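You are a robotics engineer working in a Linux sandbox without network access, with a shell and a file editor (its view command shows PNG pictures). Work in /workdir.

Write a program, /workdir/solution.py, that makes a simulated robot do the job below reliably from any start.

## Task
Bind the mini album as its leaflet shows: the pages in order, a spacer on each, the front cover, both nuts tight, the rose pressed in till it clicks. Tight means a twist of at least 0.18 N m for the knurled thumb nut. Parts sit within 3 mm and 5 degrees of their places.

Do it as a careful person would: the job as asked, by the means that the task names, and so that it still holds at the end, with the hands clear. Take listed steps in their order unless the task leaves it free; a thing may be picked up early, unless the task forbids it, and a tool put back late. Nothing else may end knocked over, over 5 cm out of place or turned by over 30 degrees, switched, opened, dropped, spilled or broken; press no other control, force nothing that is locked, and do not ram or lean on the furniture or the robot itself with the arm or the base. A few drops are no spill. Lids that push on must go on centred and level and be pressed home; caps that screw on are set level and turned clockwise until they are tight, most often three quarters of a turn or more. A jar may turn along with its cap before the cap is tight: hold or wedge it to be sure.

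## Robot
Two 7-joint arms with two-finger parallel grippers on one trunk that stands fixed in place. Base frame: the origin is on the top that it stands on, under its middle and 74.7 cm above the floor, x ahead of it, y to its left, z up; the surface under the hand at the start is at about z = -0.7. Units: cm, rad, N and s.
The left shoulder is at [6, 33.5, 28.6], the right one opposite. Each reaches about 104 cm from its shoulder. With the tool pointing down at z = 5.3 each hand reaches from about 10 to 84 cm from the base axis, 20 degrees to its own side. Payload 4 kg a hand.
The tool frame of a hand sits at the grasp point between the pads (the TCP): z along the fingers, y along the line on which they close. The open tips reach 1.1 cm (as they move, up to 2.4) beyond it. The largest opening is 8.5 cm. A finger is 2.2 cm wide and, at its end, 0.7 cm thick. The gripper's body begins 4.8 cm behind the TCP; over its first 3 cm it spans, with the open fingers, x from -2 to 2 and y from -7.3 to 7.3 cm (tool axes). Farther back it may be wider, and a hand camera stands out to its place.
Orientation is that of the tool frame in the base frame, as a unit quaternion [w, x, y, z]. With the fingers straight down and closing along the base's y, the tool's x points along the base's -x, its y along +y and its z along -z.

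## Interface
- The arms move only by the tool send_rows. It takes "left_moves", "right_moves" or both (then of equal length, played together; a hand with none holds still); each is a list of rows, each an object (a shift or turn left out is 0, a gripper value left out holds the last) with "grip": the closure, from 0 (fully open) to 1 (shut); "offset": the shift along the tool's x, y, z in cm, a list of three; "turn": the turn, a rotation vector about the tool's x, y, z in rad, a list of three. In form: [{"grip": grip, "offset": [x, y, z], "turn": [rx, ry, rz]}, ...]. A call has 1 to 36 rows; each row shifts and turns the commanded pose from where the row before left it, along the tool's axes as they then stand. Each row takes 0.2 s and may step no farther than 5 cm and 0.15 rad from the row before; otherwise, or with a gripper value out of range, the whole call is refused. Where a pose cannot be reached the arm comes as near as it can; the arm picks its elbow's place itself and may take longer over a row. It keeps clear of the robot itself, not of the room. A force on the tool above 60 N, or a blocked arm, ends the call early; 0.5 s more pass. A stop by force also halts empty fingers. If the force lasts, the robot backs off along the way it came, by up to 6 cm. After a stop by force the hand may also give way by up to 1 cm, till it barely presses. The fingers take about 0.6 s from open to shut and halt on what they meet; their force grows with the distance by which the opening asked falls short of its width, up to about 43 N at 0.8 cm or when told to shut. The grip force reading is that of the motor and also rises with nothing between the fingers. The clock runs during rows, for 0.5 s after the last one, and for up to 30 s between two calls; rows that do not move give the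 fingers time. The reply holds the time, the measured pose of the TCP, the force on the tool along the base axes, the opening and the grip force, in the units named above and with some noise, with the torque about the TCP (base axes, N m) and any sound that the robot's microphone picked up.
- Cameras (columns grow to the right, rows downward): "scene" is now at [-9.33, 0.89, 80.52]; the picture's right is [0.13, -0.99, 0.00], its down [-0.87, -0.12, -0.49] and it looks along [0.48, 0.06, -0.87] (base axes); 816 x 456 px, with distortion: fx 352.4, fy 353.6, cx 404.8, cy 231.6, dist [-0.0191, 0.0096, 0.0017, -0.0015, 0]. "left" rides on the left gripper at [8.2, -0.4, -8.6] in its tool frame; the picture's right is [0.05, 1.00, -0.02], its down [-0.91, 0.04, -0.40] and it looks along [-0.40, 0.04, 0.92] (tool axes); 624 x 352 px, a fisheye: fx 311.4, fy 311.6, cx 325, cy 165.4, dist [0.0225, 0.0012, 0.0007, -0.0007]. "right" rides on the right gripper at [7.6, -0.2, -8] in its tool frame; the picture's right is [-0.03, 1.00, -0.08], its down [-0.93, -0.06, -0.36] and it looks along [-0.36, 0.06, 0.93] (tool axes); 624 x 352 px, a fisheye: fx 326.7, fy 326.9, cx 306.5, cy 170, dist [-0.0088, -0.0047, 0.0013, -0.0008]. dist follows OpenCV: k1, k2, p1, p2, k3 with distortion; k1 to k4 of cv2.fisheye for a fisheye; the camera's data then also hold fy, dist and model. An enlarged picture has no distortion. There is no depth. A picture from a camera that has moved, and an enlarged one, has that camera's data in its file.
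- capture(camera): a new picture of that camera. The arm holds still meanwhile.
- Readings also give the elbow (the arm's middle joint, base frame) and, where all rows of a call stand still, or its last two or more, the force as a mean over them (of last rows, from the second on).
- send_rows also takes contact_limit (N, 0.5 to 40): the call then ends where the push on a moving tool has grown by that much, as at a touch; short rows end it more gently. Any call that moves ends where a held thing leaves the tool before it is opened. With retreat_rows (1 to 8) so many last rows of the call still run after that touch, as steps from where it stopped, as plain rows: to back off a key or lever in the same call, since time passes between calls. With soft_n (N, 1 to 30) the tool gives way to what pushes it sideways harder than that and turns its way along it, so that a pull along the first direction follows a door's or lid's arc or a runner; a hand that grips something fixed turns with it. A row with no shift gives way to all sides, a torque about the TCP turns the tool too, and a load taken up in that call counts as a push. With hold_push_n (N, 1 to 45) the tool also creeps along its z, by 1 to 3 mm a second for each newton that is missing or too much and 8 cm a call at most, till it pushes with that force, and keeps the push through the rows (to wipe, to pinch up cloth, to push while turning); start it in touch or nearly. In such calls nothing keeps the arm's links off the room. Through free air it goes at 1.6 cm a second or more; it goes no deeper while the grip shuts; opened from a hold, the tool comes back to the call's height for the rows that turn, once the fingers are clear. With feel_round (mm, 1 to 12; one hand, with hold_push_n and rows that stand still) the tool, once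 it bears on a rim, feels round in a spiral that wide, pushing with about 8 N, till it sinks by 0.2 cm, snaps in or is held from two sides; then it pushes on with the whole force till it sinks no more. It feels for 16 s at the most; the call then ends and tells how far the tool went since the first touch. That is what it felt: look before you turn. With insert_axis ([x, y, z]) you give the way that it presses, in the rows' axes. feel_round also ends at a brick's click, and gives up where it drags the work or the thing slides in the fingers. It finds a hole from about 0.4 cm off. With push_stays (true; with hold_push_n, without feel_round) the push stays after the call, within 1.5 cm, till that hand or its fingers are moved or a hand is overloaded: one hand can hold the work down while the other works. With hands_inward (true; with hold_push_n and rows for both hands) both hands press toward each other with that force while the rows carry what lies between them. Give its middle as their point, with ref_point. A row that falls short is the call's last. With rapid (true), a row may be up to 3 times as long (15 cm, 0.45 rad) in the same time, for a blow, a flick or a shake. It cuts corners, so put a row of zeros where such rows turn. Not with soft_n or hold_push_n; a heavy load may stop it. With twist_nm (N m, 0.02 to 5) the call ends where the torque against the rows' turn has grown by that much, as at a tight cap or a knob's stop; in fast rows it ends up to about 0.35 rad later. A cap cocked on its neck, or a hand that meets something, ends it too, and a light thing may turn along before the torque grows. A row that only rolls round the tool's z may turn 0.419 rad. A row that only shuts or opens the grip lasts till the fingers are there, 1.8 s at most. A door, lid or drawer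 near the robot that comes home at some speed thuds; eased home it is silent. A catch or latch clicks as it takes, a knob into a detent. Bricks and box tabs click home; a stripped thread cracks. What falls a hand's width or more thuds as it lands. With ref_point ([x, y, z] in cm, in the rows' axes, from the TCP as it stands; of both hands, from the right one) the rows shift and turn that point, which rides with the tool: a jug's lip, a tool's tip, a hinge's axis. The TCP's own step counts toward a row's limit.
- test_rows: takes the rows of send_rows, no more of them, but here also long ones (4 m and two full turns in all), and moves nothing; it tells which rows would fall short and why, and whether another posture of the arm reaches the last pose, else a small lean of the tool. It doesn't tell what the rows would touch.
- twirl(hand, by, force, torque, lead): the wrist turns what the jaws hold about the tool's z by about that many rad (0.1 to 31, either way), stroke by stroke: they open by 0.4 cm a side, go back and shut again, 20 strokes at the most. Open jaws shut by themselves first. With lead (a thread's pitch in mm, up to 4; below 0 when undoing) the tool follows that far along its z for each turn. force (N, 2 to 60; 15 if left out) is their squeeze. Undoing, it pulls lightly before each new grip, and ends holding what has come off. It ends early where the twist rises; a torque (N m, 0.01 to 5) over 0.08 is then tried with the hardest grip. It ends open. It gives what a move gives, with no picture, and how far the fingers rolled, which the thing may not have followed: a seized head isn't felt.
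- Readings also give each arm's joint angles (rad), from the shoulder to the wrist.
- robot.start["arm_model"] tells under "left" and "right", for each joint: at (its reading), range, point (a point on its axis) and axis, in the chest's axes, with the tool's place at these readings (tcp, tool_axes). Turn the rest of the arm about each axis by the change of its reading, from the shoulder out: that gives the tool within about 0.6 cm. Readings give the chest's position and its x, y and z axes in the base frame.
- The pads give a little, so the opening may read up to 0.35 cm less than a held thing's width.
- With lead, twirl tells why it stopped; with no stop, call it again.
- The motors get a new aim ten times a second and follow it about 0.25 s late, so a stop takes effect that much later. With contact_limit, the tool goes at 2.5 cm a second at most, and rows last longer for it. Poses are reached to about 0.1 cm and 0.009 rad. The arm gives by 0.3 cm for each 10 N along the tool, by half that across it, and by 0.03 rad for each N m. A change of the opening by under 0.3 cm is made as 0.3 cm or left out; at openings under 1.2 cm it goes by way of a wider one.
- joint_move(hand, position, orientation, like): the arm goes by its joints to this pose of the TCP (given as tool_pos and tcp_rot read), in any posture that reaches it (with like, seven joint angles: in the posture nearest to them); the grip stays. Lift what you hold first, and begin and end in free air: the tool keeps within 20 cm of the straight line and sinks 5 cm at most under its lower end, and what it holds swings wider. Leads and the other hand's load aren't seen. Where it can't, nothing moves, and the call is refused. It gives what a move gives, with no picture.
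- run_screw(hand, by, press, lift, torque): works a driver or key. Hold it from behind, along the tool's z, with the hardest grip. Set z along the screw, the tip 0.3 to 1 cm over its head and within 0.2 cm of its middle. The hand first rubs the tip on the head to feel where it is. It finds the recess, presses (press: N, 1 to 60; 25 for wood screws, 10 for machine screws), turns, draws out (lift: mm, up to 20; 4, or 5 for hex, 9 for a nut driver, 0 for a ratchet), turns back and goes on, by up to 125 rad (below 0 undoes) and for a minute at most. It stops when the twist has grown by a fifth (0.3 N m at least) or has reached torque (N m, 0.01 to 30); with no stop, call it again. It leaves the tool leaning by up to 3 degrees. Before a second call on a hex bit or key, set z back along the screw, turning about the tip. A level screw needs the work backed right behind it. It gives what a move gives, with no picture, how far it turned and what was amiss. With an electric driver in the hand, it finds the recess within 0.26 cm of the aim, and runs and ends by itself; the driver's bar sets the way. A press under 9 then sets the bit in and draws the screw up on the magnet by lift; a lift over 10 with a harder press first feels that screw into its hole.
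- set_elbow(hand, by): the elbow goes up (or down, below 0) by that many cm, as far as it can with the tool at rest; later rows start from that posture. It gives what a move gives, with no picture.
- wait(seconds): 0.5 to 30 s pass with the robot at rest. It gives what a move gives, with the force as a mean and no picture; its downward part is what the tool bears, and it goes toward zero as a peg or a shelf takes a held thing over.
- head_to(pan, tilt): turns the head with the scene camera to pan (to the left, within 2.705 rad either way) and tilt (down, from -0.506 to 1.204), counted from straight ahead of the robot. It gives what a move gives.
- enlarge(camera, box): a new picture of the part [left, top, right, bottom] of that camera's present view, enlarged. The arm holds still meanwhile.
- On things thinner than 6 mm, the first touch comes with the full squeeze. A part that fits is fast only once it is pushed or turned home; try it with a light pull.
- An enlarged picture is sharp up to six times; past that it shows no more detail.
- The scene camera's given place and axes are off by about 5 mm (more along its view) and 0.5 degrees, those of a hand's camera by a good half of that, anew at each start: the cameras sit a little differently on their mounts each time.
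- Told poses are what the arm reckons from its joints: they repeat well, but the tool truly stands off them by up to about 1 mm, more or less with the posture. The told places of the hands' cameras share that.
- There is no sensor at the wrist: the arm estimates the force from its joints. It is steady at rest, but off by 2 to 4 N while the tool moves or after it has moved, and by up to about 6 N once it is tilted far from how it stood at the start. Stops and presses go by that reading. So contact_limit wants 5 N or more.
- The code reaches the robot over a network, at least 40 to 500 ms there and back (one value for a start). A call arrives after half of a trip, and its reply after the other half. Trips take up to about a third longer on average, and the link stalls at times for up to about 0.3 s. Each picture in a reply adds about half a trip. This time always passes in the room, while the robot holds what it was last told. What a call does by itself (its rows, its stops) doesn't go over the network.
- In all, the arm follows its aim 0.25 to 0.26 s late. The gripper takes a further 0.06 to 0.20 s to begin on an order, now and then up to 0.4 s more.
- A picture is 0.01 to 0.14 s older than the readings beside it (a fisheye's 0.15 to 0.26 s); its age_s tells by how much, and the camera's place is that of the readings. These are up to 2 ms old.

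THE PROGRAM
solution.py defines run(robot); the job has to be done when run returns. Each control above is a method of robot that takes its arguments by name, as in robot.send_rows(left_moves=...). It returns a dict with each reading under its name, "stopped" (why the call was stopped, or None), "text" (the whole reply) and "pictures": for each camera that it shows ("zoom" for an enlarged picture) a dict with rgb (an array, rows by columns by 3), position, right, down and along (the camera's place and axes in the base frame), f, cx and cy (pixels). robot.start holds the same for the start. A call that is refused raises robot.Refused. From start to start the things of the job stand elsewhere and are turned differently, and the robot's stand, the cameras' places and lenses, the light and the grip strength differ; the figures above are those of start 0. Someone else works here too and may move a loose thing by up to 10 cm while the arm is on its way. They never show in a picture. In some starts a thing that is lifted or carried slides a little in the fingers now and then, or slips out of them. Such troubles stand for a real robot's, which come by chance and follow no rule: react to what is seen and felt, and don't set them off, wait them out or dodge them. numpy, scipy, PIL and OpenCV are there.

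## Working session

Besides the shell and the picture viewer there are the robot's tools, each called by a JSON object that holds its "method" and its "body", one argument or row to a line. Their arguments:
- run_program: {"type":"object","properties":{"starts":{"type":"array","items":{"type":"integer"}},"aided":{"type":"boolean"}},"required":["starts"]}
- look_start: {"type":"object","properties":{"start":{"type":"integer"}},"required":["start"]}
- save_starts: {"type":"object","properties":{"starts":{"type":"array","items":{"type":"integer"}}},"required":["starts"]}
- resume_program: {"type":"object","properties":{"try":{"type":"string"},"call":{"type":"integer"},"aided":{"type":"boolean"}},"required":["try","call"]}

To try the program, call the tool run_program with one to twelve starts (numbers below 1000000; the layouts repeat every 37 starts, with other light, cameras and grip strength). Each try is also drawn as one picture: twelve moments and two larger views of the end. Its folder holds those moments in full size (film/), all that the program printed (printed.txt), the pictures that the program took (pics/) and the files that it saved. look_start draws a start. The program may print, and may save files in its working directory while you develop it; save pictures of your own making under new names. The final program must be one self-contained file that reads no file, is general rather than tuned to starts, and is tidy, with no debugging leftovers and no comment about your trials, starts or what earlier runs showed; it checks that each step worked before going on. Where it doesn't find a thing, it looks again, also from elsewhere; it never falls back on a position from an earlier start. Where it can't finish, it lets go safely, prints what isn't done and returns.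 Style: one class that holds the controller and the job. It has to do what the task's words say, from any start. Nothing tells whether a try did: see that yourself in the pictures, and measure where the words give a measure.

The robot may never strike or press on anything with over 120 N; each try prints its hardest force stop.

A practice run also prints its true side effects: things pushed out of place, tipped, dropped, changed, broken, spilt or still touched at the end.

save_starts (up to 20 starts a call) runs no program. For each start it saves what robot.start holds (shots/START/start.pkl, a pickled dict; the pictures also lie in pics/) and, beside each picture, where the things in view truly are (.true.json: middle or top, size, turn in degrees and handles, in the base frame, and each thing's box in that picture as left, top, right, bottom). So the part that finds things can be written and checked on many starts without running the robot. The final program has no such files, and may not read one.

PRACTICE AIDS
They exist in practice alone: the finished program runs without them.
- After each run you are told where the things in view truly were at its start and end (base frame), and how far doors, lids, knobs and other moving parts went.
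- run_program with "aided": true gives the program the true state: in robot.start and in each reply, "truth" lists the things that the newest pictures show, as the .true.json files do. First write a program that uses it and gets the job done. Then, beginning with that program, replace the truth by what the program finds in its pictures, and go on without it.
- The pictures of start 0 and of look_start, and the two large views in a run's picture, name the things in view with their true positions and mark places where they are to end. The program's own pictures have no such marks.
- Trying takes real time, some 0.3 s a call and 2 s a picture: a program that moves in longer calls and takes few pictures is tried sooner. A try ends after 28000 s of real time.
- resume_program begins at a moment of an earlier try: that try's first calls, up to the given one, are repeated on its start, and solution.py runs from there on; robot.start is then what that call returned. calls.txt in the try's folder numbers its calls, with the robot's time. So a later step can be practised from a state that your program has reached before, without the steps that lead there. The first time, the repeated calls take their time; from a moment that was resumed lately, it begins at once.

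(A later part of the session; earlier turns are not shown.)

```bash
cd /workdir && cat src/f_job.py
```

```text
# ---------------------------------------------------------------- the job

PARKED = (0.2, 0, 0, 1.12, 0, 1.55)     # the first six joints of an idle arm: over the other one, under the shelf
CLEAR_HEIGHT = 9.0                      # fingertips this far above the back cover carry a part over the posts
LEAFLET_FOOT, LEAFLET_LEAN, LEAFLET_TOP = 17.0, 0.32, 29.0
SIDE_WALLS, BACK_WALL = 57.5, 38.0
ELBOW_ROOM = 28.0                       # an arm turns its hand freely from this far off its shoulder on
STROKES = {"left": (-1.6, 2.5), "right": (-2.5, 1.6)}   # a hand's turn with one grip, short where its elbow swings in
TIGHT = 0.28                            # the twist that a nut has to withstand: 0.18 N m and a margin
FIRM = 48.0                             # the hardest push on the rose
HOVER = 0.35                            # from this far above, a part is lowered onto the posts or into the bezel
HANGING = 0.27                          # a part that is seen this far above its seat may have caught on a post
NUDGES = 0.04 * np.array([(0, 0), (0, 0), (1, 0), (-1, 0), (0, 1), (0, -1)])
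ATTEMPTS = 12


class Trouble(Exception):
    """A step didn't work out."""


class AlbumBinder:
    def __init__(self, robot):
        self.robot = robot
        self.now = dict(robot.start)
        chest = frame(self.now["chest position"])
        chest[:3, :3] = np.array(self.now["chest axes"]).T
        self.chains = {hand: arm_chain(self.now["arm_model"][hand], chest) for hand in HANDS}
        self.lenses = {camera: view_of(picture) for camera, picture in self.now["pictures"].items()}
        self.mounts = {hand: inverse(self.tool(hand)) @ self.lenses[hand].told for hand in HANDS}
        self.corrections = {camera: np.eye(4) for camera in self.lenses}
        self.whites = {camera: lens.white for camera, lens in self.lenses.items()}
        self.hand = None        # the hand at work; the other one is parked
        self.aim = None         # its commanded pose
        self.load = None        # what it holds
        self.bench = frame()    # the middle of the back cover
        self.albums = {}        # the back cover's pose as each hand reckons it
        self.scale = 1.035
        self.offered = set()    # the seats to which a part has been brought
        self.laid = {}          # the names of the parts that are in the album, by their seats
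        self.vacated = []       # the poses in which spacers lay with room round them
        self.blocked = []       # the tool's poses in grasps for which the fingers have found no room
        self.last_seen = None   # where the part of the present step last was
        self.spares = []        # the poses of others like it, which are left alone while there is hope for that one
        self.attempted = []     # the hands and poses with which it has been reached for
        self.clicked = False    # whether it has been heard to click

    # ------------------------------------------------------------ readings and pictures

    def call(self, control, **arguments):
        try:
            reply = getattr(self.robot, control)(**arguments)
        except self.robot.Refused as refusal:
            raise Trouble(f"{control} was refused: {refusal}") from refusal
        self.now.update(reply)
        self.clicked |= bool(re.search("heard:.*(snap|click)", reply["text"]))
        return reply

    def tool(self, hand=None):
        hand = hand or self.hand
        turn = Rotation.from_quat(np.roll(self.now[f"{hand}_tcp_rot"], -1)).as_rotvec()
        return frame(self.now[f"{hand}_tool_pos"], turn)

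    def joints(self, hand=None):
        return np.array(self.now[f"{hand or self.hand}_joint angles"])

    def opening(self):
        return self.now[f"{self.hand}_width"]

    def seat_pose(self, seat, hand=None):
        return self.albums[hand or self.hand or HANDS[1]] @ frame(self.scale * np.array(seat))

    def look(self, camera, plane, half):
        """An enlarged picture of the patch that spans 'half' about a pose."""
        lens = self.lenses[camera]
        if camera in HANDS:
            self.call("wait", seconds=0.5)
            lens.pose = self.tool(camera) @ self.mounts[camera]
        half = np.broadcast_to(half, 2)
        pixels = project(lens, apply(plane, [(*(half * signs), 0) for signs in product((-1, 0, 1), repeat=2)]))
        size = np.array(lens.rgb.shape[1::-1])
        low = np.clip(pixels.min(0), 0, size - 40)
        box = [int(value) for value in (*low, *np.clip(pixels.max(0), low + 40, size))]
        picture = self.call("enlarge", camera=camera, box=box)["pictures"]["zoom"]
        view = view_of(picture, self.corrections[camera], self.whites[camera])
        if camera in HANDS:
            view.hidden = behind_fingers(view, self.tool(), self.opening())
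        return view

    def turn_head(self, point):
        x, y, z = point - self.lenses["scene"].pose[:3, 3]
        self.call("head_to", pan=float(np.arctan2(y, x)), tilt=float(min(1.2, np.arctan2(-z, np.hypot(x, y)))))
        self.lenses["scene"] = view_of(self.call("capture", camera="scene")["pictures"]["scene"])

    # ------------------------------------------------------------ moving

    def stack_height(self):
        return self.scale * max((seat[2] for seat, name in self.laid.items() if name != "nut"), default=0)

    def from_album(self, points):
        """How far points are from the stack of pages."""
        x, y, z = np.moveaxis(apply(inverse(self.bench), points), -1, 0)
        half = self.scale * BACK.half
        return length(np.stack([np.abs(x) - half[0], np.abs(y) - half[1], z - self.stack_height()], -1).clip(0))

    def clearance(self, hand):
        """A measure of how far that arm's balls are from the room and the rest of the robot."""
        (parked_tool,), (parked_balls,) = forward(self.chains[other_hand(hand)], [*PARKED, 0])
        fixed = [*TRUNK_BALLS, *np.column_stack([parked_balls, BALL_RADII]), (*parked_tool[:3, 3], 7),
                 *((*chain.points[1, :2], z, 6.5) for chain in self.chains.values() for z in (4, 12, 20, 29))]
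        fixed += [(*apply(album, self.scale * (hole + (0, 0, POST_HEIGHT))), 0)
                  for hole in HOLES for album in self.albums.values()]
        fixed, to_bench = np.array(fixed), inverse(self.bench)

        def gaps(balls):
            x, y, z = np.moveaxis(apply(to_bench, balls), -1, 0)
            leaflets = np.maximum((LEAFLET_FOOT - x) * np.cos(LEAFLET_LEAN) + z * np.sin(LEAFLET_LEAN), z - LEAFLET_TOP)
            robot = (cdist(balls.reshape(-1, 3), fixed[:, :3]) - fixed[:, 3]).min(1).reshape(x.shape)
            room = [SIDE_WALLS - np.abs(y), BACK_WALL - x, z - 1, leaflets, self.from_album(balls), robot]
            return np.min(room, 0) - BALL_RADII

        return gaps

    def cleared(self, pose):
        """The tool's pose raised, if need be, till it can pass over everything on the bench."""
        return raised(pose, max(0, self.bench[2, 3] + CLEAR_HEIGHT - apply(pose, (0, 0, FINGERTIP))[2]))

    def postures(self, hand, poses):
        """For each pose, two postures from which the tool can come down on it, and their strain."""
        chain, gaps = self.chains[hand], self.clearance(hand)
        seeds = [seed for pose in poses for seed in first_guesses(chain, pose)]
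        lows, highs = np.repeat(poses, 2, 0), np.repeat([self.cleared(pose) for pose in poses], 2, 0)
        low, low_strain = solve_postures(chain, lows, seeds, gaps)
        risen, risen_strain = solve_postures(chain, highs, low, gaps, 8, steered=False)
        high, high_strain = solve_postures(chain, highs, low, gaps, 8)
        sunk_strain = solve_postures(chain, lows, high, gaps, 8, steered=False)[1]
        strains = np.array([low_strain + risen_strain, high_strain + sunk_strain]) / 2
        return np.where(strains.argmin(0)[:, None], high, risen).reshape(-1, 2, 7), strains.min(0).reshape(-1, 2)

    def route(self, start, goal, depth=3):
        """Postures by which the arm gets from one to another, touching nothing and keeping its height."""
        chain, gaps = self.chains[self.hand], self.clearance(self.hand)
        path = np.linspace(start, goal, 21)
        tools, balls = forward(chain, path)
        tips = tools[:, :3, 3] + FINGERTIP * tools[:, :3, 2]
        room = gaps(balls).min(1)
        ends = tips[[0, -1], 2]
        free = room.min() > min(2, room[0] - 0.4, room[-1] - 0.4)
        high = tips[:, 2].min() > min(*ends, self.bench[2, 3] + CLEAR_HEIGHT) - 0.6
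        if free and high and (depth == 0 or tips[:, 2].max() < ends.max() + 3):
            return [goal]
        if depth == 0:
            return None
        straight = frame((tips[0] + tips[-1]) / 2 - tips[10]) @ tools[10]
        detours = sorted(product((0, 6, -6, 12, -12), (0, 6, -6), (0, 5, 12)), key=length)
        vias, strain = solve_postures(chain, [frame(detour) @ straight for detour in detours],
                                      [path[10]] * len(detours), gaps, 15)
        cost = strain + length(detours)
        for via in vias[[i for i in np.argsort(cost)[:3] if np.isfinite(cost[i])]]:
            first = self.route(start, via, depth - 1)
            second = first and self.route(via, goal, depth - 1)
            if second:
                return first + second
        return [goal] if free and high else None

    def swing(self, joints, pose=None):
        """Moves the arm by its joints. Where that is refused, the hand goes a little way straight for the next try."""
        pose = forward(self.chains[self.hand], joints)[0][0] if pose is None else pose
        quaternion = np.roll(Rotation.from_matrix(pose[:3, :3]).as_quat(), 1)
        try:
            reply = self.call("joint_move", hand=self.hand, position=pose[:3, 3].tolist(),
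                              orientation=quaternion.tolist(), like=list(map(float, joints)))
        except Trouble:
            self.aim = self.tool()
            self.slide(frame((pose - self.aim)[:3, 3] / max(1, apart(pose, self.aim) / 5)) @ self.aim)
            raise
        self.arrived(reply, pose)
        if reply["stopped"]:
            raise Trouble(f"the {self.hand} arm was stopped: {reply['stopped']}")

    def arrived(self, reply, pose):
        self.aim = self.tool() if reply["stopped"] else pose
        if self.load and self.opening() < self.load.width - 0.6:
            name, self.load, self.last_seen = self.load.name, None, self.tool()[:3, 3]
            raise Trouble(f"the {name} has slipped out of the fingers")

    def travel(self, hand, joints, pose=None):
        if hand != self.hand:
            self.park()
            self.hand = hand
        route = self.route(self.joints(), np.array(joints))
        if not route:
            raise Trouble(f"the {hand} arm has no free way")
        for via in route[:-1]:
            self.swing(via)
        self.swing(joints, pose)

    def park(self):
        if self.hand:
            self.travel(self.hand, [*PARKED, np.clip(self.joints()[6], -2.5, 2.5)])
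            self.hand = None

    def go_over(self, poses, hands=HANDS):
        """Brings a hand over the pose that is easiest to reach, and gives that pose."""
        choices = []
        for hand in hands:
            joints, strain = self.postures(hand, poses)
            cost = strain + 2 * np.abs(joints - self.joints(hand)).max(-1)
            best = np.unravel_index(cost.argmin(), cost.shape)
            choices.append((cost[best], hand, joints[best], poses[best[0]]))
        cost, hand, joints, pose = min(choices, key=lambda choice: choice[0])
        if not np.isfinite(cost):
            raise Trouble("a place is out of reach")
        self.travel(hand, joints, self.cleared(pose))
        return pose

    def reach_over(self, point, sides):
        """Brings a hand, if it can the one at work, over a point of the album; gives the tool's pose on that point."""
        first = self.hand or HANDS[1]
        for hand in (first, other_hand(first)):
            poses = [self.seat_pose(point, hand) @ hand_pose((0, 0, 0), side) for side in sides]
            if np.isfinite(self.postures(hand, poses)[1]).any():
                break
        return self.go_over(poses, [hand])

    def play(self, rows, **options):
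        return self.call("send_rows", **{f"{self.hand}_moves": rows}, **options)

    def slide(self, pose, step=2.0, **options):
        """Moves the tool in a straight line; tells whether it went all the way."""
        turn = turn_of(inverse(self.aim) @ pose)
        count = int(np.clip(np.ceil(max(apart(self.aim, pose) / step, length(turn) / 0.1)), 1, 36))
        shift = (pose - self.aim)[:3, 3] / count
        shifts = [shift @ (self.aim @ frame(turn=turn * i / count))[:3, :3] for i in range(count)]
        reply = self.play(rows_of(shifts, [turn / count] * count), **options)
        self.arrived(reply, pose)
        return not reply["stopped"]

    def creep(self, pose):
        """Moves the tool slowly among things, where nothing should be in its way."""
        if not self.slide(pose, 0.5, contact_limit=15):
            raise Trouble("the hand met something on its way")

    def roll(self, opening, angle):
        """Sets the fingers and turns the tool about its axis, following the thread; gives how far it turned."""
        count = int(abs(angle) / 0.41) + 1
        shift, turn = np.array([0, 0, angle * PITCH / (2 * np.pi)]), np.array([0, 0, angle])
        reply = self.play([grip_row(opening), *rows_of([shift / count] * count, [turn / count] * count)])
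        if reply["stopped"]:
            angle = angle / 2 + yaw_of(inverse(self.aim @ yawed(angle / 2)) @ self.tool())
        self.arrived(reply, self.aim @ frame(shift, turn))
        return angle

    def lower(self, depth, limit=7, up=(0, 0, 1)):
        """Lowers the tool by that much or till it bears on something; gives by how much it fell short."""
        goal, short = frame(-depth * np.array(up)) @ self.aim, depth
        for attempt in range(5):
            self.slide(goal, min(0.4, 0.1 + apart(self.aim, goal) / 12), contact_limit=limit)
            before, short = short, (self.aim - goal)[:3, 3] @ up
            if short < 0.15 or attempt and short > before - 0.1:
                break
        return short

    def push(self, force):
        """Presses down harder and harder, till it clicks or that force is reached, and eases off again."""
        for _ in range(12):
            if not self.slide(raised(self.aim, -0.2)) or self.clicked or self.now[f"{self.hand}_ft_force"][2] > force:
                break
        self.slide(self.tool(), 0.5)

    def open_to(self, opening):
        self.play([grip_row(opening)])

    # ------------------------------------------------------------ getting to know the bench

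    def find_album(self):
        for self.hand in HANDS:
            self.swing([*PARKED, np.clip(self.joints()[6], -2.5, 2.5)])
        self.hand = None
        for x, y in product((33, 50), (0, 25, -25)):
            patch = frame((x, y, 0.5))
            self.turn_head(patch[:3, 3])
< truncated lines 282-483 >
....1, 0.005 if kind.round else 0.05, 0.1))
        if not seen:
            raise Trouble(f"the {name} is no longer where it was")
        pose = levelled(seen.pose, self.scale * kind.grip) if tilt_of(seen.pose) < 0.03 else seen.pose
        self.creep(pose @ raised(plan.grasp, 1.2))
        short = self.lower(1.2, 6, pose[:3, 2])
        if short > 0.25:
            self.blocked.append(pose @ plan.grasp)
            self.vacated = [place for place in self.vacated if not over_any(place, [pose])]
            raise Trouble(f"the fingers met something beside the {name}")
        if short > 0:
            self.slide(raised(self.aim, 0.1))
        self.open_to(0)
        if abs(self.opening() - width) > (1.2 if kind is PAGE else 0.5):
            raise Trouble(f"the fingers didn't get the {name}")
        self.load = SimpleNamespace(name=name, kind=kind, width=self.opening(), hold=inverse(self.tool()) @ pose,
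                                    home=self.aim, turn=plan.turn)
        self.slide(raised(self.cleared(self.aim), max(kind.half) * np.sin(tilt_of(pose))), 1.0)

    def put_down(self, tool):
        self.go_over([tool], [self.hand])
        self.lower((self.aim - tool)[2, 3] + 0.05, 6)
        self.release()

    def fetch(self, name, seat, seen=None):
        """Picks up a thing of that name. One that lies on another face is first turned over, a quarter at a time,
        and one that is hemmed in is first moved to a free place."""
        for _ in range(6):
            plan = self.approach(name, seat, seen)
            if self.last_seen is None:
                self.spares = plan.spares
                self.vacated += [plan.pose] * (name == "spacer" and not over_any(plan.pose, self.blocked))
            self.pick_up(plan)
            if plan.direct:
                return
            self.put_down(plan.goal)
            self.open_to(FULL_OPENING)
            seen = self.look_around(name, plan.place)
        raise Trouble(f"the {name} doesn't come to lie the right way up")

    # ------------------------------------------------------------ putting a part in

    def look_at_load(self):
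        """Takes note of how the load sits in the fingers; gives the share of its drawing that shows."""
        load = self.load
        play = (0.3, 0.15, 0.08, 0.1) if load.kind.symmetry else (0.3, 0.02, 0.01, 0.1)
        seen = self.look_at(load.name, self.tool() @ load.hold, 0.4, play)
        if not seen:
            return 0.0
        load.hold = inverse(self.tool()) @ seen.pose
        return seen.share

    def line_up(self, goal):
        """Brings the load just above a pose; gives the share of its drawing that shows there."""
        self.slide(raised(goal, 1.2) @ inverse(self.load.hold), 1.0)
        share = self.look_at_load()
        if not share:
            raise Trouble(f"the {self.load.name} doesn't sit in the fingers as it should")
        self.slide(raised(goal, HOVER) @ inverse(self.load.hold))
        return share

    def carry_beside(self, goal):
        """Brings the load above and a little beyond its goal, so that the camera sees both."""
        over = raised(goal, 1.5) @ inverse(self.load.hold)
        camera = over[:3, 0] * (1, 1, 0) / length(over[:2, 0])
        aside = -3 * camera - bool(self.load.kind.symmetry) * 3 * abs(camera @ self.bench[:3, 0]) * self.bench[:3, 1]
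        self.go_over([frame(aside) @ over], [self.hand])
        self.look_at_load()

    def shift_album(self, off):
        """Takes note that the album stands that far off its known pose."""
        shift = frame((*off[:2, 3], 0), (0, 0, yaw_of(off)))
        self.albums = {hand: album @ shift for hand, album in self.albums.items()}

    def find_posts(self, seat, half):
        """Looks where exactly the posts about a seat stand."""
        album, play = self.albums[self.hand], (0.1, 0.02, 0.001, 0.005)
        for reach in (0, 1):
            view = self.look(self.hand, self.seat_pose((*seat[:2], POST_HEIGHT - 0.5)), np.add(half, reach))
            shifts = product(np.linspace(-reach, reach, 8 * reach + 1), repeat=2)
            fits = [fit(view, POSTS, album @ frame((x, y, 0)), self.scale, play, (0.15, 0.1, 0.05)) for x, y in shifts]
            posts = max(fits, key=lambda seen: seen.share)
            if posts.share > LIKELY:
                return self.shift_album(inverse(album) @ posts.pose)

    def thread(self, seat):
        """Brings the load over the posts and lowers it along them; where it catches or bends, it is
        lifted off, lined up afresh and set over by a hair."""
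        load = self.load
        tips = (*seat[:2], POST_HEIGHT + load.kind.thickness)
        for nudge in NUDGES:
            self.carry_beside(self.seat_pose(tips) @ yawed(load.turn))
            self.offered.add(tuple(seat))
            self.find_posts(seat, (4.3, 1.2) if load.kind.symmetry else 3)
            goal = self.seat_pose(tips) @ frame((*nudge, 0), (0, 0, load.turn))
            share = self.line_up(goal)
            self.lower(HOVER + 0.7)
            unbent = self.look_at_load() > 0.87 * share
            height = apply(self.tool() @ load.hold, self.scale * load.kind.holes)[:, 2].max()
            if unbent and height < goal[2, 3] - 0.25:
                if self.lower(max(0, height - self.seat_pose(seat)[2, 3]) + 0.02, 8) < 0.3:
                    return
            self.slide(self.cleared(self.aim), 1.0)
        raise Trouble(f"the {load.name} doesn't go onto the posts")

    def release(self):
        width, self.load = self.load.width, None
        self.open_to(width + 1.0)
        self.slide(self.cleared(raised(self.aim, 4)))

    def inspect(self, name, seat, needed=None):
        """How far the thing of that name is off its seat, as a pose; None if it isn't there."""
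        kind = THINGS[name][0]
        play = (0.5, 0.5, 0.1, 0.1) if kind.symmetry else (0.2, 0.5, 0.005, 0.1)
        above = (*(seat + kind.grip)[:2], CLEAR_HEIGHT)
        there = self.hand and length((self.aim - self.seat_pose(above))[:2, 3]) < 2
        for sides in [[]] * bool(there) + [[np.pi / 2], [0, np.pi], [np.pi / 4, -np.pi / 4]]:
            try:
                if sides:
                    self.reach_over(above, sides)
            except Trouble:
                continue
            self.open_to(FULL_OPENING)
            seen = self.look_at(name, self.seat_pose(seat), 0.1, play, needed)
            if seen and length((seen.pose - self.seat_pose(seat))[:2, 3]) < 0.8:
                return inverse(self.seat_pose(seat)) @ seen.pose
        return None

    def press_on(self, point, force, rubs=()):
        """Presses on a point of the album with the shut fingertips; gives how far above it they stopped."""
        pose = self.reach_over(point, (0, np.pi))
        self.open_to(0)
        self.lower((self.aim - pose)[2, 3] + 0.5)
        pressed = raised(self.aim, -0.15)
        for rub in rubs:
            self.slide(frame((*rub, 0)) @ pressed, 0.1)
        self.push(force)
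        height = (self.aim - pose)[2, 3]
        self.slide(self.cleared(raised(self.aim, 3)))
        return height

    def goes_down(self, seat, off):
        """Whether a part that is seen that far off its seat is down on it, if need be after a light press."""
        return off[2, 3] <= HANGING or self.press_on(seat, 6, 7 * NUDGES[2:]) <= 0.2

    def lay_in(self, name, seat):
        """Sees to it that a thing of that name lies on the posts, as far down as it goes."""
        off = self.inspect(name, seat) if tuple(seat) in self.offered else None
        if off is None or not self.goes_down(seat, off):
            self.laid.pop(tuple(seat), None)
            self.fetch(name, seat, None if off is None else Sighting(self.seat_pose(seat) @ off, 1, name))
            self.thread(seat)
            self.release()
            off = self.inspect(name, seat)
            if off is None:
                raise Trouble(f"the {name} isn't on the posts")
            if not self.goes_down(seat, off):
                raise Trouble(f"the {name} doesn't go all the way down")
        self.laid[tuple(seat)] = name

    # ------------------------------------------------------------ the nuts

    def set_on_nut(self, seat, cover_seat):
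        """A mishap with the first nut may have knocked the loose cover off, so that is seen to first."""
        if self.attempted and "nut" not in self.laid.values():
            self.lay_in("front cover", cover_seat)
        self.lay_in("nut", seat + (0, 0, NUT_RISE))

    def twist(self):
        return self.now[f"{self.hand}_ft_torque"][2]

    def is_tight(self, free):
        """Nips the nut with a firm grip; the twist that it bears is what ends when the fingers open."""
        self.open_to(free)
        for angle in (0.02, 0.027, 0.035, 0.045, 0.06, 0.1):
            self.roll(0, angle)
            if self.opening() < NUT.width - 0.6:
                raise Trouble("the fingers don't find the nut")
            held = self.twist()
            self.open_to(free)
            held -= self.twist()
            if held >= TIGHT or held < 0.1 and angle > 0.03:
                break
        return held >= TIGHT

    def tighten(self, seat):
        """Turns the nut on that post clockwise, stroke by stroke, till it is tight."""
        off = self.inspect("nut", seat)
        if off is not None and length(off[:2, 3]) > 0.2:
            self.shift_album(off)
        free_run = 0 if off is None else (off[2, 3] - 0.1) * 2 * np.pi / PITCH
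        towards = {hand: (self.seat_pose(seat)[:3, 3] - self.chains[hand].points[1])[:2] for hand in HANDS}
        hand = max(HANDS, key=lambda hand: min(length(towards[hand]), ELBOW_ROOM) + (hand == self.hand))
        middle = np.arctan2(*towards[hand][::-1]) - yaw_of(self.bench)
        tool = self.go_over([self.seat_pose(seat - (0, 0, 0.68), hand) @ hand_pose((0, 0, 0), middle)], [hand])
        light, free = self.scale * NUT.width + np.array([-0.3, 0.9])
        self.open_to(free)
        if self.lower((self.aim - tool)[2, 3]) > 0.2:
            raise Trouble("the fingers don't get round the nut")
        wound, (begin, end) = 0.0, STROKES[hand]
        for _ in range(24):
            if free_run <= 0 and self.is_tight(free):
                break
            if wound > begin / 2:
                wound += self.roll(free, begin - wound)
            turned = self.roll(light, end - wound)
            wound, free_run = wound + turned, free_run - turned
        else:
            raise Trouble("the nut doesn't come tight")
        self.slide(self.cleared(self.aim))
        self.roll(free, -wound)
        off = self.inspect("nut", seat)
        if off is None or abs(off[2, 3]) > 0.25:
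            raise Trouble("the nut isn't down on the cover")

    # ------------------------------------------------------------ the rose

    def enter_bezel(self, cover_seat):
        """Brings the rose over the cover's bezel and pushes it in."""
        on_rim = frame(self.scale * (BEZEL + (0, 0, BEZEL_HEIGHT + ROSE.thickness)))
        self.carry_beside(self.seat_pose(cover_seat) @ on_rim)
        cover = self.look_at("front cover", self.seat_pose(cover_seat), 0.05, (0.3, 0.3, 0.05, 0.05))
        if not cover:
            raise Trouble("the bezel isn't to be seen")
        self.line_up(cover.pose @ on_rim)
        if self.lower(HOVER + 0.8) > 0.55 and not self.clicked:
            self.play([{}] * 5, hold_push_n=10, feel_round=3, insert_axis=(-self.aim[2, :3]).tolist())
            self.aim = self.tool()
            if (cover.pose @ on_rim - self.aim @ self.load.hold)[2, 3] < 0.25 and not self.clicked:
                raise Trouble("the rose doesn't go into the bezel")
        self.push(FIRM)

    def press_rose(self, cover_seat):
        seat = cover_seat + BEZEL + (0, 0, BEZEL_HEIGHT + ROSE.thickness - 0.6)
        if tuple(seat) not in self.offered or self.inspect("rose", seat, 0.4) is None:
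            self.fetch("rose", seat)
            self.offered.add(tuple(seat))
            self.enter_bezel(cover_seat)
            self.release()
            if self.inspect("rose", seat, 0.4) is None:
                raise Trouble("the rose isn't in the bezel")
        if not self.clicked:
            self.press_on(seat + (0, 0, 0.4), FIRM)
        if not self.clicked:
            raise Trouble("the rose hasn't clicked")

    # ------------------------------------------------------------ going on after trouble

    def back_off(self):
        """Lifts the hand clear, puts back what it still holds, and parks the arm."""
        if not self.hand:
            return
        if not self.load:
            self.open_to(self.opening() + 1)
        self.aim = self.tool()
        self.slide(self.cleared(self.aim), 1.0)
        if self.load:
            self.put_down(self.load.home)
        self.park()

    def persist(self, step, *arguments):
        """Tries a step till it has worked."""
        self.last_seen, self.attempted, self.clicked = None, [], False
        for attempt in range(ATTEMPTS):
            if attempt in (0, ATTEMPTS // 2):
                self.spares = []
            try:
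                if attempt:
                    self.back_off()
                return step(*arguments)
            except Trouble as trouble:
                if attempt == ATTEMPTS - 1:
                    raise
                print(f"Trying again: {trouble}.")

    def stand_clear(self):
        for _ in range(3):
            try:
                return self.back_off()
            except Trouble as trouble:
                print(f"The hand isn't clear yet: {trouble}.")

    # ------------------------------------------------------------ the whole job

    def steps(self, order):
        """What is to be done, in turn: the words for each step, its method and its arguments."""
        steps, top = [], np.zeros(3)
        for name in [*(name for page in order for name in (page, "spacer")), "front cover"]:
            top = top + (0, 0, THINGS[name][0].thickness)
            steps.append((f"laying in the {name}", self.lay_in, name, top))
        nuts = list(zip(("first", "second"), top + HOLES + (0, 0, NUT.thickness)))
        for which, seat in nuts:
            steps.append((f"setting on the {which} nut", self.set_on_nut, seat, top))
            steps.append((f"tightening the {which} nut", self.tighten, seat))
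        steps += [(f"trying the {which} nut again", self.tighten, seat) for which, seat in nuts]
        return steps + [("pressing in the rose", self.press_rose, top)]

    def bind(self):
        to_do = [("the whole job",)]
        try:
            to_do = self.steps(self.persist(self.survey))
            while to_do:
                self.persist(*to_do[0][1:])
                to_do.pop(0)
            print("The album is bound.")
        except Trouble as trouble:
            print(f"Giving up, as {trouble}. Not done: {', '.join(words for words, *_ in to_do)}.")
        self.stand_clear()


def run(robot):
    AlbumBinder(robot).bind()
```

```bash
cd /workdir && sed -n 276,490p src/f_job.py
```

```text
        for self.hand in HANDS:
            self.swing([*PARKED, np.clip(self.joints()[6], -2.5, 2.5)])
        self.hand = None
        for x, y in product((33, 50), (0, 25, -25)):
            patch = frame((x, y, 0.5))
            self.turn_head(patch[:3, 3])
            view = self.look("scene", patch, (17, 27))
            guess = patch @ frame(-BACK.middle)
            for album, *_ in find(view, "back cover", guess, self.scale, (13, 22), 0.6, (2, 3, 0.003, 0.1)):
                eye = view.pose[:3, 3]
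                ratio = (eye[2] - patch[2, 3]) / (eye[2] - album[2, 3])
                self.whites["scene"] = paper_white(view, album, self.scale)
                self.scale *= ratio
                album = frame(eye + ratio * (album[:3, 3] - eye), (0, 0, yaw_of(album)))
                self.albums = dict.fromkeys(HANDS, album)
                self.bench = album @ frame(self.scale * BACK.middle)
                return
        raise Trouble("the back cover isn't to be seen")

    def read_leaflet(self):
        for side in (24, -24, 12, 36, 0):
            foot = self.bench @ frame((LEAFLET_FOOT + 1.3, side, -1), (0, LEAFLET_LEAN - np.pi / 2, 0))
            sheet = foot @ frame((20, 0, 0))
            self.turn_head(sheet[:3, 3])
            order = page_order(self.look("scene", sheet, (12, 28)), sheet)
            if order:
                self.turn_head(self.bench[:3, 3])
                return order
        raise Trouble("the leaflet can't be read")

    def calibrate(self):
        """Looks at the back cover's dotted paper from all round with each hand."""
        stations = [(-1.2, 0, 0, 0, 10), (0, 0, 2, 6, 12), (0, 0, -3, -6, 12), (0, 0, -5, 3, 18),
                    (0, 0, 4, -3, 18), (0, 0.3, 0, 0, 9.5), (0, -0.25, 0, 0, 10), (1.2, 0, 0, 0, 10)]
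        sightings = {hand: [] for hand in HANDS}
        for hand in HANDS:
            towards = self.bench[:3, 3] - self.chains[hand].points[1]
            side = np.arctan2(towards[1], towards[0]) + 1.3
            for turn, lean, x, y, z in stations:
                tips = self.bench[:3, 3] + apply(yawed(side + turn), (x - z * np.tan(lean), y, z))
                try:
                    self.go_over([hand_pose(tips, side + turn, lean)], [hand])
                except Trouble:
                    continue
                view = self.look(hand, self.bench, 9.5)
                found = find(view, "back cover", self.albums[hand], self.scale, 3, 0.05, (1, 1, 0.03, 0.05))
                sightings[hand] += [(view, seen.pose) for seen in found]
            if len(sightings[hand]) < 5:
                raise Trouble(f"the {hand} hand's camera doesn't make out the back cover")
            self.whites[hand] = np.mean([paper_white(view, pose, self.scale) for view, pose in sightings[hand]], 0)
        corrections, self.albums, self.scale = calibration(sightings, self.scale)
        self.corrections.update(corrections)
        self.albums = {hand: frame(album[:3, 3], (0, 0, yaw_of(album))) for hand, album in self.albums.items()}
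        self.bench = self.seat_pose(BACK.middle)

    def survey(self):
        """Finds the album and sets the cameras right; gives the order of the pages."""
        self.park()
        self.find_album()
        order = self.read_leaflet()
        self.calibrate()
        return order

    # ------------------------------------------------------------ fetching a part

    def lying(self, kind, x, y):
        """The pose of a part that lies at that place of the bench."""
        height = kind.thickness - BACK.thickness + (0.7 if kind.card else 0)
        return self.bench @ frame((x, y, self.scale * height)) @ frame(-self.scale * kind.middle)

    def search(self, name):
        """Yields lists of such things as they seem to lie about: as the head sees them, then the hands.

        One that may have fallen is sought on and near the album first, where it would be in the way."""
        kind = THINGS[name][0]
        most, side = (1 if kind.card else 5), (30 if kind is PAGE else -30)
        first, spots = (-10, side), list(product((-10, 6), (-44, -22, 0, 22, 44)))
        sides = (0, side, -side) if kind is ROSE or self.last_seen is not None else (side, 0, -side)
        areas = [(self.lying(kind, -2, y), np.array([21, 24])) for y in sides]
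        if self.last_seen is not None:
            areas.insert(0, (raised(self.lying(kind, 0, 0), self.stack_height()), 8))
            first = np.minimum(apply(inverse(self.bench), self.last_seen)[:2], (8, np.inf))
            spots.append(first)
        self.park()
        found = []
        for guess, reach in areas:
            view = self.look("scene", guess @ frame(self.scale * kind.middle), np.maximum(reach + 1.5, 16))
            found += find_anyhow(view, name, guess, self.scale, reach, most)
            yield distinct(seen for seen in found if seen.name == name)
        yield sorted(found, key=lambda seen: -seen.share)
        for x, y in sorted(spots, key=lambda spot: length(np.subtract(spot, first))):
            middle = apply(self.bench, (x, y, 0))
            try:
                self.go_over([hand_pose(middle, side, lean) @ frame((0, 0, -20))
                              for side in np.arange(8) * np.pi / 4 for lean in (0, -0.3)])
            except Trouble:
                continue
            self.open_to(FULL_OPENING)
            view = self.look(self.hand, frame(middle), 17)
            yield find_anyhow(view, name, self.lying(kind, x, y), self.scale, 15, most)

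    def plan_grasp(self, sightings, seat):
        """The easiest way to take one of these things and set it on its seat, or first on a free place; or None."""
        name, poses = sightings[0].name, [seen.pose for seen in sightings]
        kind = THINGS[name][0]
        count = 8 if kind.tipped else 4 if kind is NUT else max(1, kind.symmetry)
        turns = np.arange(count) * 2 * np.pi / count
        ways = np.array([apart(pose, self.bench) for pose in poses])
        awkward = self.vacated and (kind.tipped or kind is SPACER and self.blocked)
        spot, cramped = self.free_place(kind, turns) if awkward else (None, np.zeros(count))
        choices = [choice for choice in grasps(kind, self.scale) if awkward or choice[2] is None]
        best = SimpleNamespace(cost=np.inf)
        for (drawback, grasp, parting), hand in product(choices, HANDS):
            if drawback > best.cost:
                break
            direct = parting is None
            place = self.seat_pose(seat, hand) if direct else spot
            goals = [place @ yawed(turn) @ (grasp if direct else parting) for turn in turns]
            joints, strain = self.postures(hand, [pose @ grasp for pose in poses] + goals)
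            picks, places = np.split(joints.reshape(-1, 7), [2 * len(poses)])
            pick_cost, place_cost = np.split(strain.ravel(), [2 * len(poses)])
            pick_cost += np.repeat([self.misgiving(hand, pose @ grasp) for pose in poses], 2)
            pick_cost += np.repeat(0.5 * (ways - ways.min()), 2) + np.abs(picks - self.joints(hand)).max(1)
            place_cost += np.repeat(cramped, 2) * (not direct)
            cost = drawback + pick_cost[:, None] + place_cost + 2 * np.abs(picks[:, None] - places).max(2)
            i, j = np.unravel_index(cost.argmin(), cost.shape)
            if cost[i, j] < best.cost:
                best = SimpleNamespace(cost=cost[i, j], name=name, hand=hand, grasp=grasp, pose=poses[i // 2],
                                       joints=picks[i], direct=direct, turn=turns[j // 2], place=place,
                                       goal=goals[j // 2])
        return best if np.isfinite(best.cost) else None

    def free_place(self, kind, turns):
        """The roomiest free place to set a part down, and a cost for leaning in on it from each side."""
        places = [self.lying(kind, *pose[:2, 3]) @ yawed(yaw_of(pose)) for pose in inverse(self.bench) @ self.vacated]
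        poses = [place @ hand_pose((0, 0, 0), turn, 1.0) for place in places for turn in turns]
        strain = np.min([self.postures(hand, poses)[1] for hand in HANDS], (0, 2)).clip(0, 50).reshape(-1, len(turns))
        best = strain.sum(1).argmin()
        return places[best], strain[best] - strain[best].min()

    def misgiving(self, hand, tool):
        """A cost for a grasp that brushes the album, or is like those that have come to nothing."""
        def likeness(before, axis):
            return (tool[:3, axis] @ before[:3, axis]) ** 4

        brushing = (FINGER_BALLS[:, 3] - self.from_album(apply(tool, FINGER_BALLS[:, :3]))).clip(0).max()
        return (100 * brushing + sum(40 * likeness(before, 1) for before in self.blocked if apart(tool, before) < 1.8)
                + sum(3 * (hand == hand_before) + 4 * likeness(before, 1) + 12 * likeness(before, 0) ** 4
                      for hand_before, before in self.attempted if apart(tool, before) < 1.8))

    def look_at(self, name, guess, swing, play, needed=None):
        """The thing of that name if the hand's camera sees it at about that pose, else None."""
        kind = THINGS[name][0]
        needed = needed or (LIKELY if kind.round else LIKELY + 0.1)
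        view = self.look(self.hand, guess @ frame(self.scale * kind.middle), self.scale * kind.half + 1)
        return next(iter(find(view, name, guess, self.scale, 1, swing, play, 1, needed)), None)

    def look_around(self, name, guess):
        """The thing of that name, however it lies, that the hand's camera sees nearest to the guess, or None."""
        kind = THINGS[name][0]
        view = self.look(self.hand, guess @ frame(self.scale * kind.middle), self.scale * kind.half + 3)
        for height in (0, 1.5, -1.5) if kind.round else (0,):
            found = find_anyhow(view, name, raised(guess, height), self.scale, 3, 2 - kind.card, expected=True)
            if found:
                return min(found, key=lambda seen: apart(seen.pose, guess))
        return None

    def whereabouts(self, name, ruled_out):
        """Sightings of such things away from the places ruled out: the upright ones, else one that isn't."""
        for found in self.search(name):
            found = [seen for seen in found if not over_any(seen.pose, ruled_out)]
            if found:
                return [seen for seen in found if seen.name == name] or found[:1]
        raise Trouble(f"no {name} is to be seen within reach")

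    def approach(self, name, seat, seen):
        """Brings a hand over a thing of that name that isn't yet in the album; gives the plan of the grasp."""
        in_album = [self.seat_pose(place) for place, other in self.laid.items() if other == name]
        mistaken, about = [], []
        for _ in range(10):
            if not seen:
                about = self.whereabouts(name, in_album + mistaken + self.spares)
            sightings = [seen] if seen else about
            plan, seen = self.plan_grasp(sightings, seat), None
            if plan is None:
                mistaken += [sighting.pose for sighting in sightings]
                continue
            self.attempted.append((plan.hand, plan.pose @ plan.grasp))
            self.travel(plan.hand, plan.joints, self.cleared(raised(plan.pose @ plan.grasp, 5)))
            self.open_to(FULL_OPENING)
            seen = self.look_around(plan.name, plan.pose)
            if not seen or over_any(seen.pose, in_album):
                mistaken.append(plan.pose)
                seen = None
            elif (seen.name == plan.name and apart(seen.pose, plan.pose) < 2
                  and length(turn_of(inverse(plan.pose) @ seen.pose)) < 0.2):
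                plan.spares = sorted((other.pose for other in about), key=lambda pose: apart(pose, seen.pose))[1:]
                plan.pose = seen.pose
                return plan
        raise Trouble(f"the {name} isn't where it was seen")

    def pick_up(self, plan):
        name, kind = plan.name, THINGS[plan.name][0]
        width = self.scale * kind.width
        self.last_seen = apply(plan.pose, self.scale * kind.middle)
        self.open_to(width + (1.4 if kind.card else 0.8))
        self.creep(plan.pose @ raised(plan.grasp, 2))
        seen = self.look_at(name, plan.pose, 0.1, (0.5, 0.1, 0.005 if kind.round else 0.05, 0.1))
        if not seen:
            raise Trouble(f"the {name} is no longer where it was")
        pose = levelled(seen.pose, self.scale * kind.grip) if tilt_of(seen.pose) < 0.03 else seen.pose
        self.creep(pose @ raised(plan.grasp, 1.2))
        short = self.lower(1.2, 6, pose[:3, 2])
        if short > 0.25:
            self.blocked.append(pose @ plan.grasp)
```

```bash
cd /workdir && ls -la dev | head -120; ls runs/035_start175; diff -r src dev/src_bak9 && echo same; tail -c 3500 solution.py
```

```text
total 5572
drwxr-xr-x 11 agent agent    4096 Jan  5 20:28 .
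drwxr-xr-x  8 agent agent    4096 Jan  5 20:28 ..
-rw-r--r--  1 agent agent     278 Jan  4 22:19 C0.pkl
-rw-r--r--  1 agent agent     278 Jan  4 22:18 C0r.pkl
-rw-r--r--  1 agent agent     278 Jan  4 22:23 CL.pkl
-rw-r--r--  1 agent agent     278 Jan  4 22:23 CR.pkl
-rw-r--r--  1 agent agent  474128 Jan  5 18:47 a.png
-rw-r--r--  1 agent agent   15636 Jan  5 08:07 askew.pkl
-rw-r--r--  1 agent agent  691606 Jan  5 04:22 b.png
-rw-r--r--  1 agent agent    1609 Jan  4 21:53 base.py
-rw-r--r--  1 agent agent    2176 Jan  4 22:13 c1.py
-rw-r--r--  1 agent agent    1332 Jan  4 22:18 c2.py
-rw-r--r--  1 agent agent     519 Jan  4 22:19 c3.py
-rw-r--r--  1 agent agent    2153 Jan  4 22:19 c4.py
-rw-r--r--  1 agent agent    2517 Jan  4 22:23 c5.py
-rw-r--r--  1 agent agent    1320 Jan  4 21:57 cam.py
-rw-r--r--  1 agent agent    6098 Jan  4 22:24 dims.py
-rw-r--r--  1 agent agent    2878 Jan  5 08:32 drop.py
-rw-r--r--  1 agent agent    1778 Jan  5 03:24 e1.py
-rw-r--r--  1 agent agent    1459 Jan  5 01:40 e2.py
-rw-r--r--  1 agent agent     852 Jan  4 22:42 ed.py
-rw-r--r--  1 agent agent     184 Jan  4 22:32 f1.py
-rw-r--r--  1 agent agent    1225 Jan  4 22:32 f2.py
-rw-r--r--  1 agent agent    1032 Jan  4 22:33 f3.py
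-rw-r--r--  1 agent agent    1825 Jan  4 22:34 f4.py
-rw-r--r--  1 agent agent     824 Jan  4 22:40 f5.py
-rw-r--r--  1 agent agent    1801 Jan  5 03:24 full.py
-rw-r--r--  1 agent agent    2387 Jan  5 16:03 hem.py
-rw-r--r--  1 agent agent    6019 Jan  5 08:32 hook.py
-rw-r--r--  1 agent agent     818 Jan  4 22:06 k1.py
-rw-r--r--  1 agent agent    1045 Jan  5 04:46 k2.py
-rw-r--r--  1 agent agent    1165 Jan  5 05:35 k3.py
-rw-r--r--  1 agent agent     625 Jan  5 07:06 k4.py
-rw-r--r--  1 agent agent     770 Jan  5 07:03 k5.py
-rw-r--r--  1 agent agent     973 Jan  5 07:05 k6.py
-rw-r--r--  1 agent agent    1379 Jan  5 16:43 k7.py
-rw-r--r--  1 agent agent    1069 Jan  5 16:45 k8.py
-rw-r--r--  1 agent agent     267 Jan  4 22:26 l1.py
-rwxr-xr-x  1 agent agent     300 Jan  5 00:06 lg.sh
-rw-r--r--  1 agent agent    1608 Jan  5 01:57 lib.py
-rw-r--r--  1 agent agent 4034587 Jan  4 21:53 m.png
-rw-r--r--  1 agent agent     455 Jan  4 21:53 m.py
-rw-r--r--  1 agent agent     423 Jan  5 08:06 m1.py
-rw-r--r--  1 agent agent     612 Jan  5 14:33 m2.py
-rw-r--r--  1 agent agent     984 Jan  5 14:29 marg.py
-rw-r--r--  1 agent agent     440 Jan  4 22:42 mk.py
-rw-r--r--  1 agent agent     570 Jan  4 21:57 mont.py
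-rw-r--r--  1 agent agent    1833 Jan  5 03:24 nonut.py
-rw-r--r--  1 agent agent    1061 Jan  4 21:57 o.py
-rw-r--r--  1 agent agent    1906 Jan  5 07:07 odd.py
-rw-r--r--  1 agent agent     421 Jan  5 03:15 q.py
-rw-r--r--  1 agent agent     636 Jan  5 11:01 rose1.py
-rw-r--r--  1 agent agent     951 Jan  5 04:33 show.py
-rw-r--r--  1 agent agent   77334 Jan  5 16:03 solution_v1_clean.py
-rw-r--r--  1 agent agent   78402 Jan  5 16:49 solution_v2_clean.py
drwxr-xr-x  2 agent agent    4096 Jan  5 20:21 src_bak1
drwxr-xr-x  2 agent agent    4096 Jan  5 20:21 src_bak2
drwxr-xr-x  2 agent agent    4096 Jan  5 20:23 src_bak3
drwxr-xr-x  2 agent agent    4096 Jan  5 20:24 src_bak4
drwxr-xr-x  2 agent agent    4096 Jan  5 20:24 src_bak5
drwxr-xr-x  2 agent agent    4096 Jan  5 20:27 src_bak6
drwxr-xr-x  2 agent agent    4096 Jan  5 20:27 src_bak7
drwxr-xr-x  2 agent agent    4096 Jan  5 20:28 src_bak8
drwxr-xr-x  2 agent agent    4096 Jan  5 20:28 src_bak9
-rw-r--r--  1 agent agent     789 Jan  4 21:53 t.py
-rw-r--r--  1 agent agent    2690 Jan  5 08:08 t10.py
-rw-r--r--  1 agent agent     136 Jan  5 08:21 t10x.py
-rw-r--r--  1 agent agent     832 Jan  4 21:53 t2.py
-rw-r--r--  1 agent agent    2250 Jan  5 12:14 t20.py
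-rw-r--r--  1 agent agent     480 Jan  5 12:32 t21.py
-rw-r--r--  1 agent agent    1762 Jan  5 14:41 t22.py
-rw-r--r--  1 agent agent     811 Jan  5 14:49 t23.py
-rw-r--r--  1 agent agent     315 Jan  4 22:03 t3.py
-rw-r--r--  1 agent agent    1009 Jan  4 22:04 t4.py
-rw-r--r--  1 agent agent     515 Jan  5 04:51 t5.py
-rw-r--r--  1 agent agent    1122 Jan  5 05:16 t6.py
-rw-r--r--  1 agent agent     884 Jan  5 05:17 t7.py
-rw-r--r--  1 agent agent    1310 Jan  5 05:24 t8.py
-rw-r--r--  1 agent agent    1592 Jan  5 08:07 t9.py
-rw-r--r--  1 agent agent    3604 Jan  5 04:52 tip.py
-rw-r--r--  1 agent agent    1004 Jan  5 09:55 up.py
-rw-r--r--  1 agent agent    2841 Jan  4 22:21 x1.py
-rw-r--r--  1 agent agent    1162 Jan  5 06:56 x2.py
Only in src: a_geom.py
Only in src: b_arm.py
Only in src: c_see.py
Only in src: d_draw.py
Only in src: e_find.py
Only in src: f_job.py
for k, v in t.items() if k not in ('box', 'size')})

wrap('pick_up'); wrap('fetch'); wrap('lay_in'); wrap('tighten'); wrap('press_rose')
def _ws(b,r,name,out):
    if b.last_seen is not None:
        key={'nut':'knurl','rose':'resin','spacer':'spine','front cover':'album front'}.get(name,name.split()[0])
        log('FORCED search v%d'%(_S.pics-1),[(s.name,'%.2f'%s.share) for s in r],[(apply(inverse(b.bench),t['centre']).round(1).tolist(),t['tilt']) for t in b.now.get('truth',[]) if t['name'].startswith(key) and (t['tilt']>2 or length((t['centre']-b.last_seen)[:2])<6)])
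wrap('whereabouts',_ws)
STATE = None
def _truths(b):
    T=[t for t in b.now.get('truth',[]) if t['name'].startswith(('knurl','album front','resin')) and t['centre'][2]>b.bench[2,3]+3]
    return [(t['name'][:5],t['centre'],t['yaw'],t['foot_top_z'],t['tilt']) for t in T]
def _roll(b,r,o,a):
    h=b.hand; log('roll %.1f %.2f -> %.2f'%(o,a,r),'q7 %.2f q3 %.2f'%(b.joints()[6],b.joints()[2]),'w',b.opening(),b.now[h+'_grip_force'],'F',b.now[h+'_ft_force'],'Tz',b.twist(),'tips',np.round(apply(inverse(b.albums[h])@b.tool(),(0,0,FINGERTIP)),2),'room %.1f'%b.clearance(h)(forward(b.chains[h],b.joints())[1]).min())
wrap('roll',_roll)
wrap('is_tight',lambda b,r,*a: log('is_tight',r,b.twist()))
wrap('push',lambda b,r,*a,**k: log('push',a,k,b.now[b.hand+'_ft_force'],'tips',np.round(apply(inverse(b.albums[b.hand])@b.tool(),(0,0,FINGERTIP)),2),b.clicked))
wrap('release',lambda b,r: abs((b.tool()-b.aim)[2,3])>0.15 and log('AIM OFF',(b.tool()-b.aim)[:3,3]))
wrap('inspect',lambda b,r,name,seat,*a: (name in('nut','rose') or r is None) and log('inspect',name,P(r),_truths(b)))
wrap('press_on',lambda b,r,*a: log('push: press_on',a,'%.2f'%r))
_n=[0]
wrap('thread',lambda b,r,*a: _n[0]>1 and log('catch: threaded at try',_n[0]),lambda b,*a: _n.__setitem__(0,0))
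wrap('line_up',lambda b,r,g: (_n.__setitem__(0,_n[0]+1), log('lined up',P(b.tool()@b.load.hold,g))))
def experiment(b):
    if STATE is None: b.order=b.persist(b.survey); b.k=0
    steps=b.steps(b.order)
    try:
        for b.k in range(b.k,len(steps)):
            if SKIP(b.k,steps[b.k][0]): continue
            checkpoint(b,'%d %s %s'%(b.k,steps[b.k][0],time.strftime('%H:%M:%S')))
            b.persist(*steps[b.k][1:])
    except Trouble as t: log('GIVING UP',t); print('GIVING UP',t)
    checkpoint(b,'end '+time.strftime('%H:%M:%S')); b.stand_clear()
SKIP=lambda k,w: False
_D=SimpleNamespace(k=-1,n=0,rng=None)
def _drop(b,goal):
    if _D.rng is None: _D.rng=np.random.default_rng(int(abs(b.bench[0,3])*1e4))
    name=b.load.name
    if _D.k!=b.k: _D.k=b.k; _D.n=2 if name in('nut','rose') else int(_D.rng.random()<0.5)
    if _D.n<=0: return
    _D.n-=1; f=max(0,_D.rng.uniform(-0.5,0.8))
    over=raised(goal,1.5)@inverse(b.load.hold); q,s=b.postures(b.hand,[over]); q=q[0][(s[0]+2*np.abs(q[0]-b.joints()).max(-1)).argmin()]
    mid=b.joints()+f*(q-b.joints()); T=forward(b.chains[b.hand],mid)[0][0]
    T=frame((*T[:2,3],b.aim[2,3]+f*(over-b.aim)[2,3]))@yawed(yaw_of(T@inverse(b.aim)))@frame(turn=turn_of(b.aim)+_D.rng.normal(0,0.05,3))
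    try: b.go_over([T],[b.hand])
    except Trouble:
        if not b.load: raise
    log('FORCED drop of',name,'%.2f'%f,P(b.tool()@b.load.hold,b.bench))
    d=(over-b.aim)[:3,3]*(1,1,0); d=d/length(d)*_D.rng.uniform(0.1,1.0)@b.aim[:3,:3]
    rows=rows_of([d]*4,[np.zeros(3)]*4); rows[0].update(grip_row(b.load.width+0.5)); b.play(rows); r=b.play([grip_row(0)]); b.arrived(r,b.tool())
wrap('carry_beside',None,_drop)
```

```bash
cd /workdir && ls dev/src_bak9 dev/src_bak8; ls runs/035_start171 runs/034_start228; du -sh runs shots pics; python3 - <<'E'
import glob
src=''.join(open(f).read() for f in sorted(glob.glob('/workdir/src/[a-z]_*.py')))
sol=open('solution.py').read()
print(sol.startswith(src), len(src), len(sol))
E
cat src/[a-z]_*.py > /tmp/cur.py; diff dev/solution_v2_clean.py /tmp/cur.py
```

```text
dev/src_bak8:

dev/src_bak9:
runs/034_start228:
calls.txt
film.png
printed.txt
solution.py

runs/035_start171:
7.5G	runs
163M	shots
4.0K	pics
True 78842 87760
401c401,402
<             return np.hstack([apply(stance, edges[:, :3]), edges[:, 3:6] @ stance[:3, :3].T, edges[:, 6:]])
---
>             bright = edges[:, 6:] * round(abs(stance[2, 2]))
>             return np.hstack([apply(stance, edges[:, :3]), edges[:, 3:6] @ stance[:3, :3].T, bright])
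407c408
<     girth = ring((0, 0, -wall / 2), radius, 30)
---
>     girth, core = ring((0, 0, -wall / 2), radius, 30), ring((0, 0, -wall / 2), 0.65 * radius, 7)
410c411
<                   girth[girth[:, 0] > 0.75 * radius]))
---
>                   np.vstack([girth[girth[:, 0] > 0.75 * radius], core])))
490c491,492
< def has_colour(view, name, pose, scale):
---
> def has_colour(view, name, pose, scale, off_wood=False):
>     """Whether the thing's colour shows at that pose. Brass may glare or, mirroring the mat, look like dim wood."""
493,495c495,498
<     colours = sample(view.rgb, pixels[None])[0]
<     glaring = (colours > np.minimum(225, 0.85 * view.white))[:, :2].all(1) & ("nut" in name or name == "spacer")
<     return np.mean((tinted_like(name, colours / view.white, kind.tipped) | glaring) & in_picture(view, pixels)) > 0.45
---
>     colours = sample(view.rgb, pixels[None])[0] / view.white
>     glaring = (colours > np.minimum(225 / view.white, 0.85))[:, :2].all(1) & ("nut" in name or name == "spacer")
>     dim = (colours < 0.45).all(1) & tinted_like(name, colours) & ("nut" in name)
>     return np.mean((tinted_like(name, colours, off_wood) | glaring | dim) & in_picture(view, pixels)) > 0.45
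571,572c574,576
<     kind = THINGS[name][0]
<     likely = (pose for pose in match(view, kind, guess, scale, reach, swing) if has_colour(view, name, pose, scale))
---
>     kind, close = THINGS[name][0], np.max(reach) <= 1
>     likely = (pose for pose in match(view, kind, guess, scale, reach, swing)
>               if has_colour(view, name, pose, scale, kind.tipped and not close))
574d577
<     close = np.max(reach) <= 1
1138,1139c1141,1142
<         def likeness(before):
<             return (apart(tool, before) < 1.8) * (tool[:3, 1] @ before[:3, 1]) ** 4
---
>         def likeness(before, axis):
>             return (tool[:3, axis] @ before[:3, axis]) ** 4
1142,1144c1145,1147
<         return (100 * brushing + 40 * sum(map(likeness, self.blocked))
<                 + sum(4 * likeness(before) + 3 * (hand == hand_before and apart(tool, before) < 1.8)
<                       for hand_before, before in self.attempted))
---
>         return (100 * brushing + sum(40 * likeness(before, 1) for before in self.blocked if apart(tool, before) < 1.8)
>                 + sum(3 * (hand == hand_before) + 4 * likeness(before, 1) + 12 * likeness(before, 0) ** 4
>                       for hand_before, before in self.attempted if apart(tool, before) < 1.8))
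```

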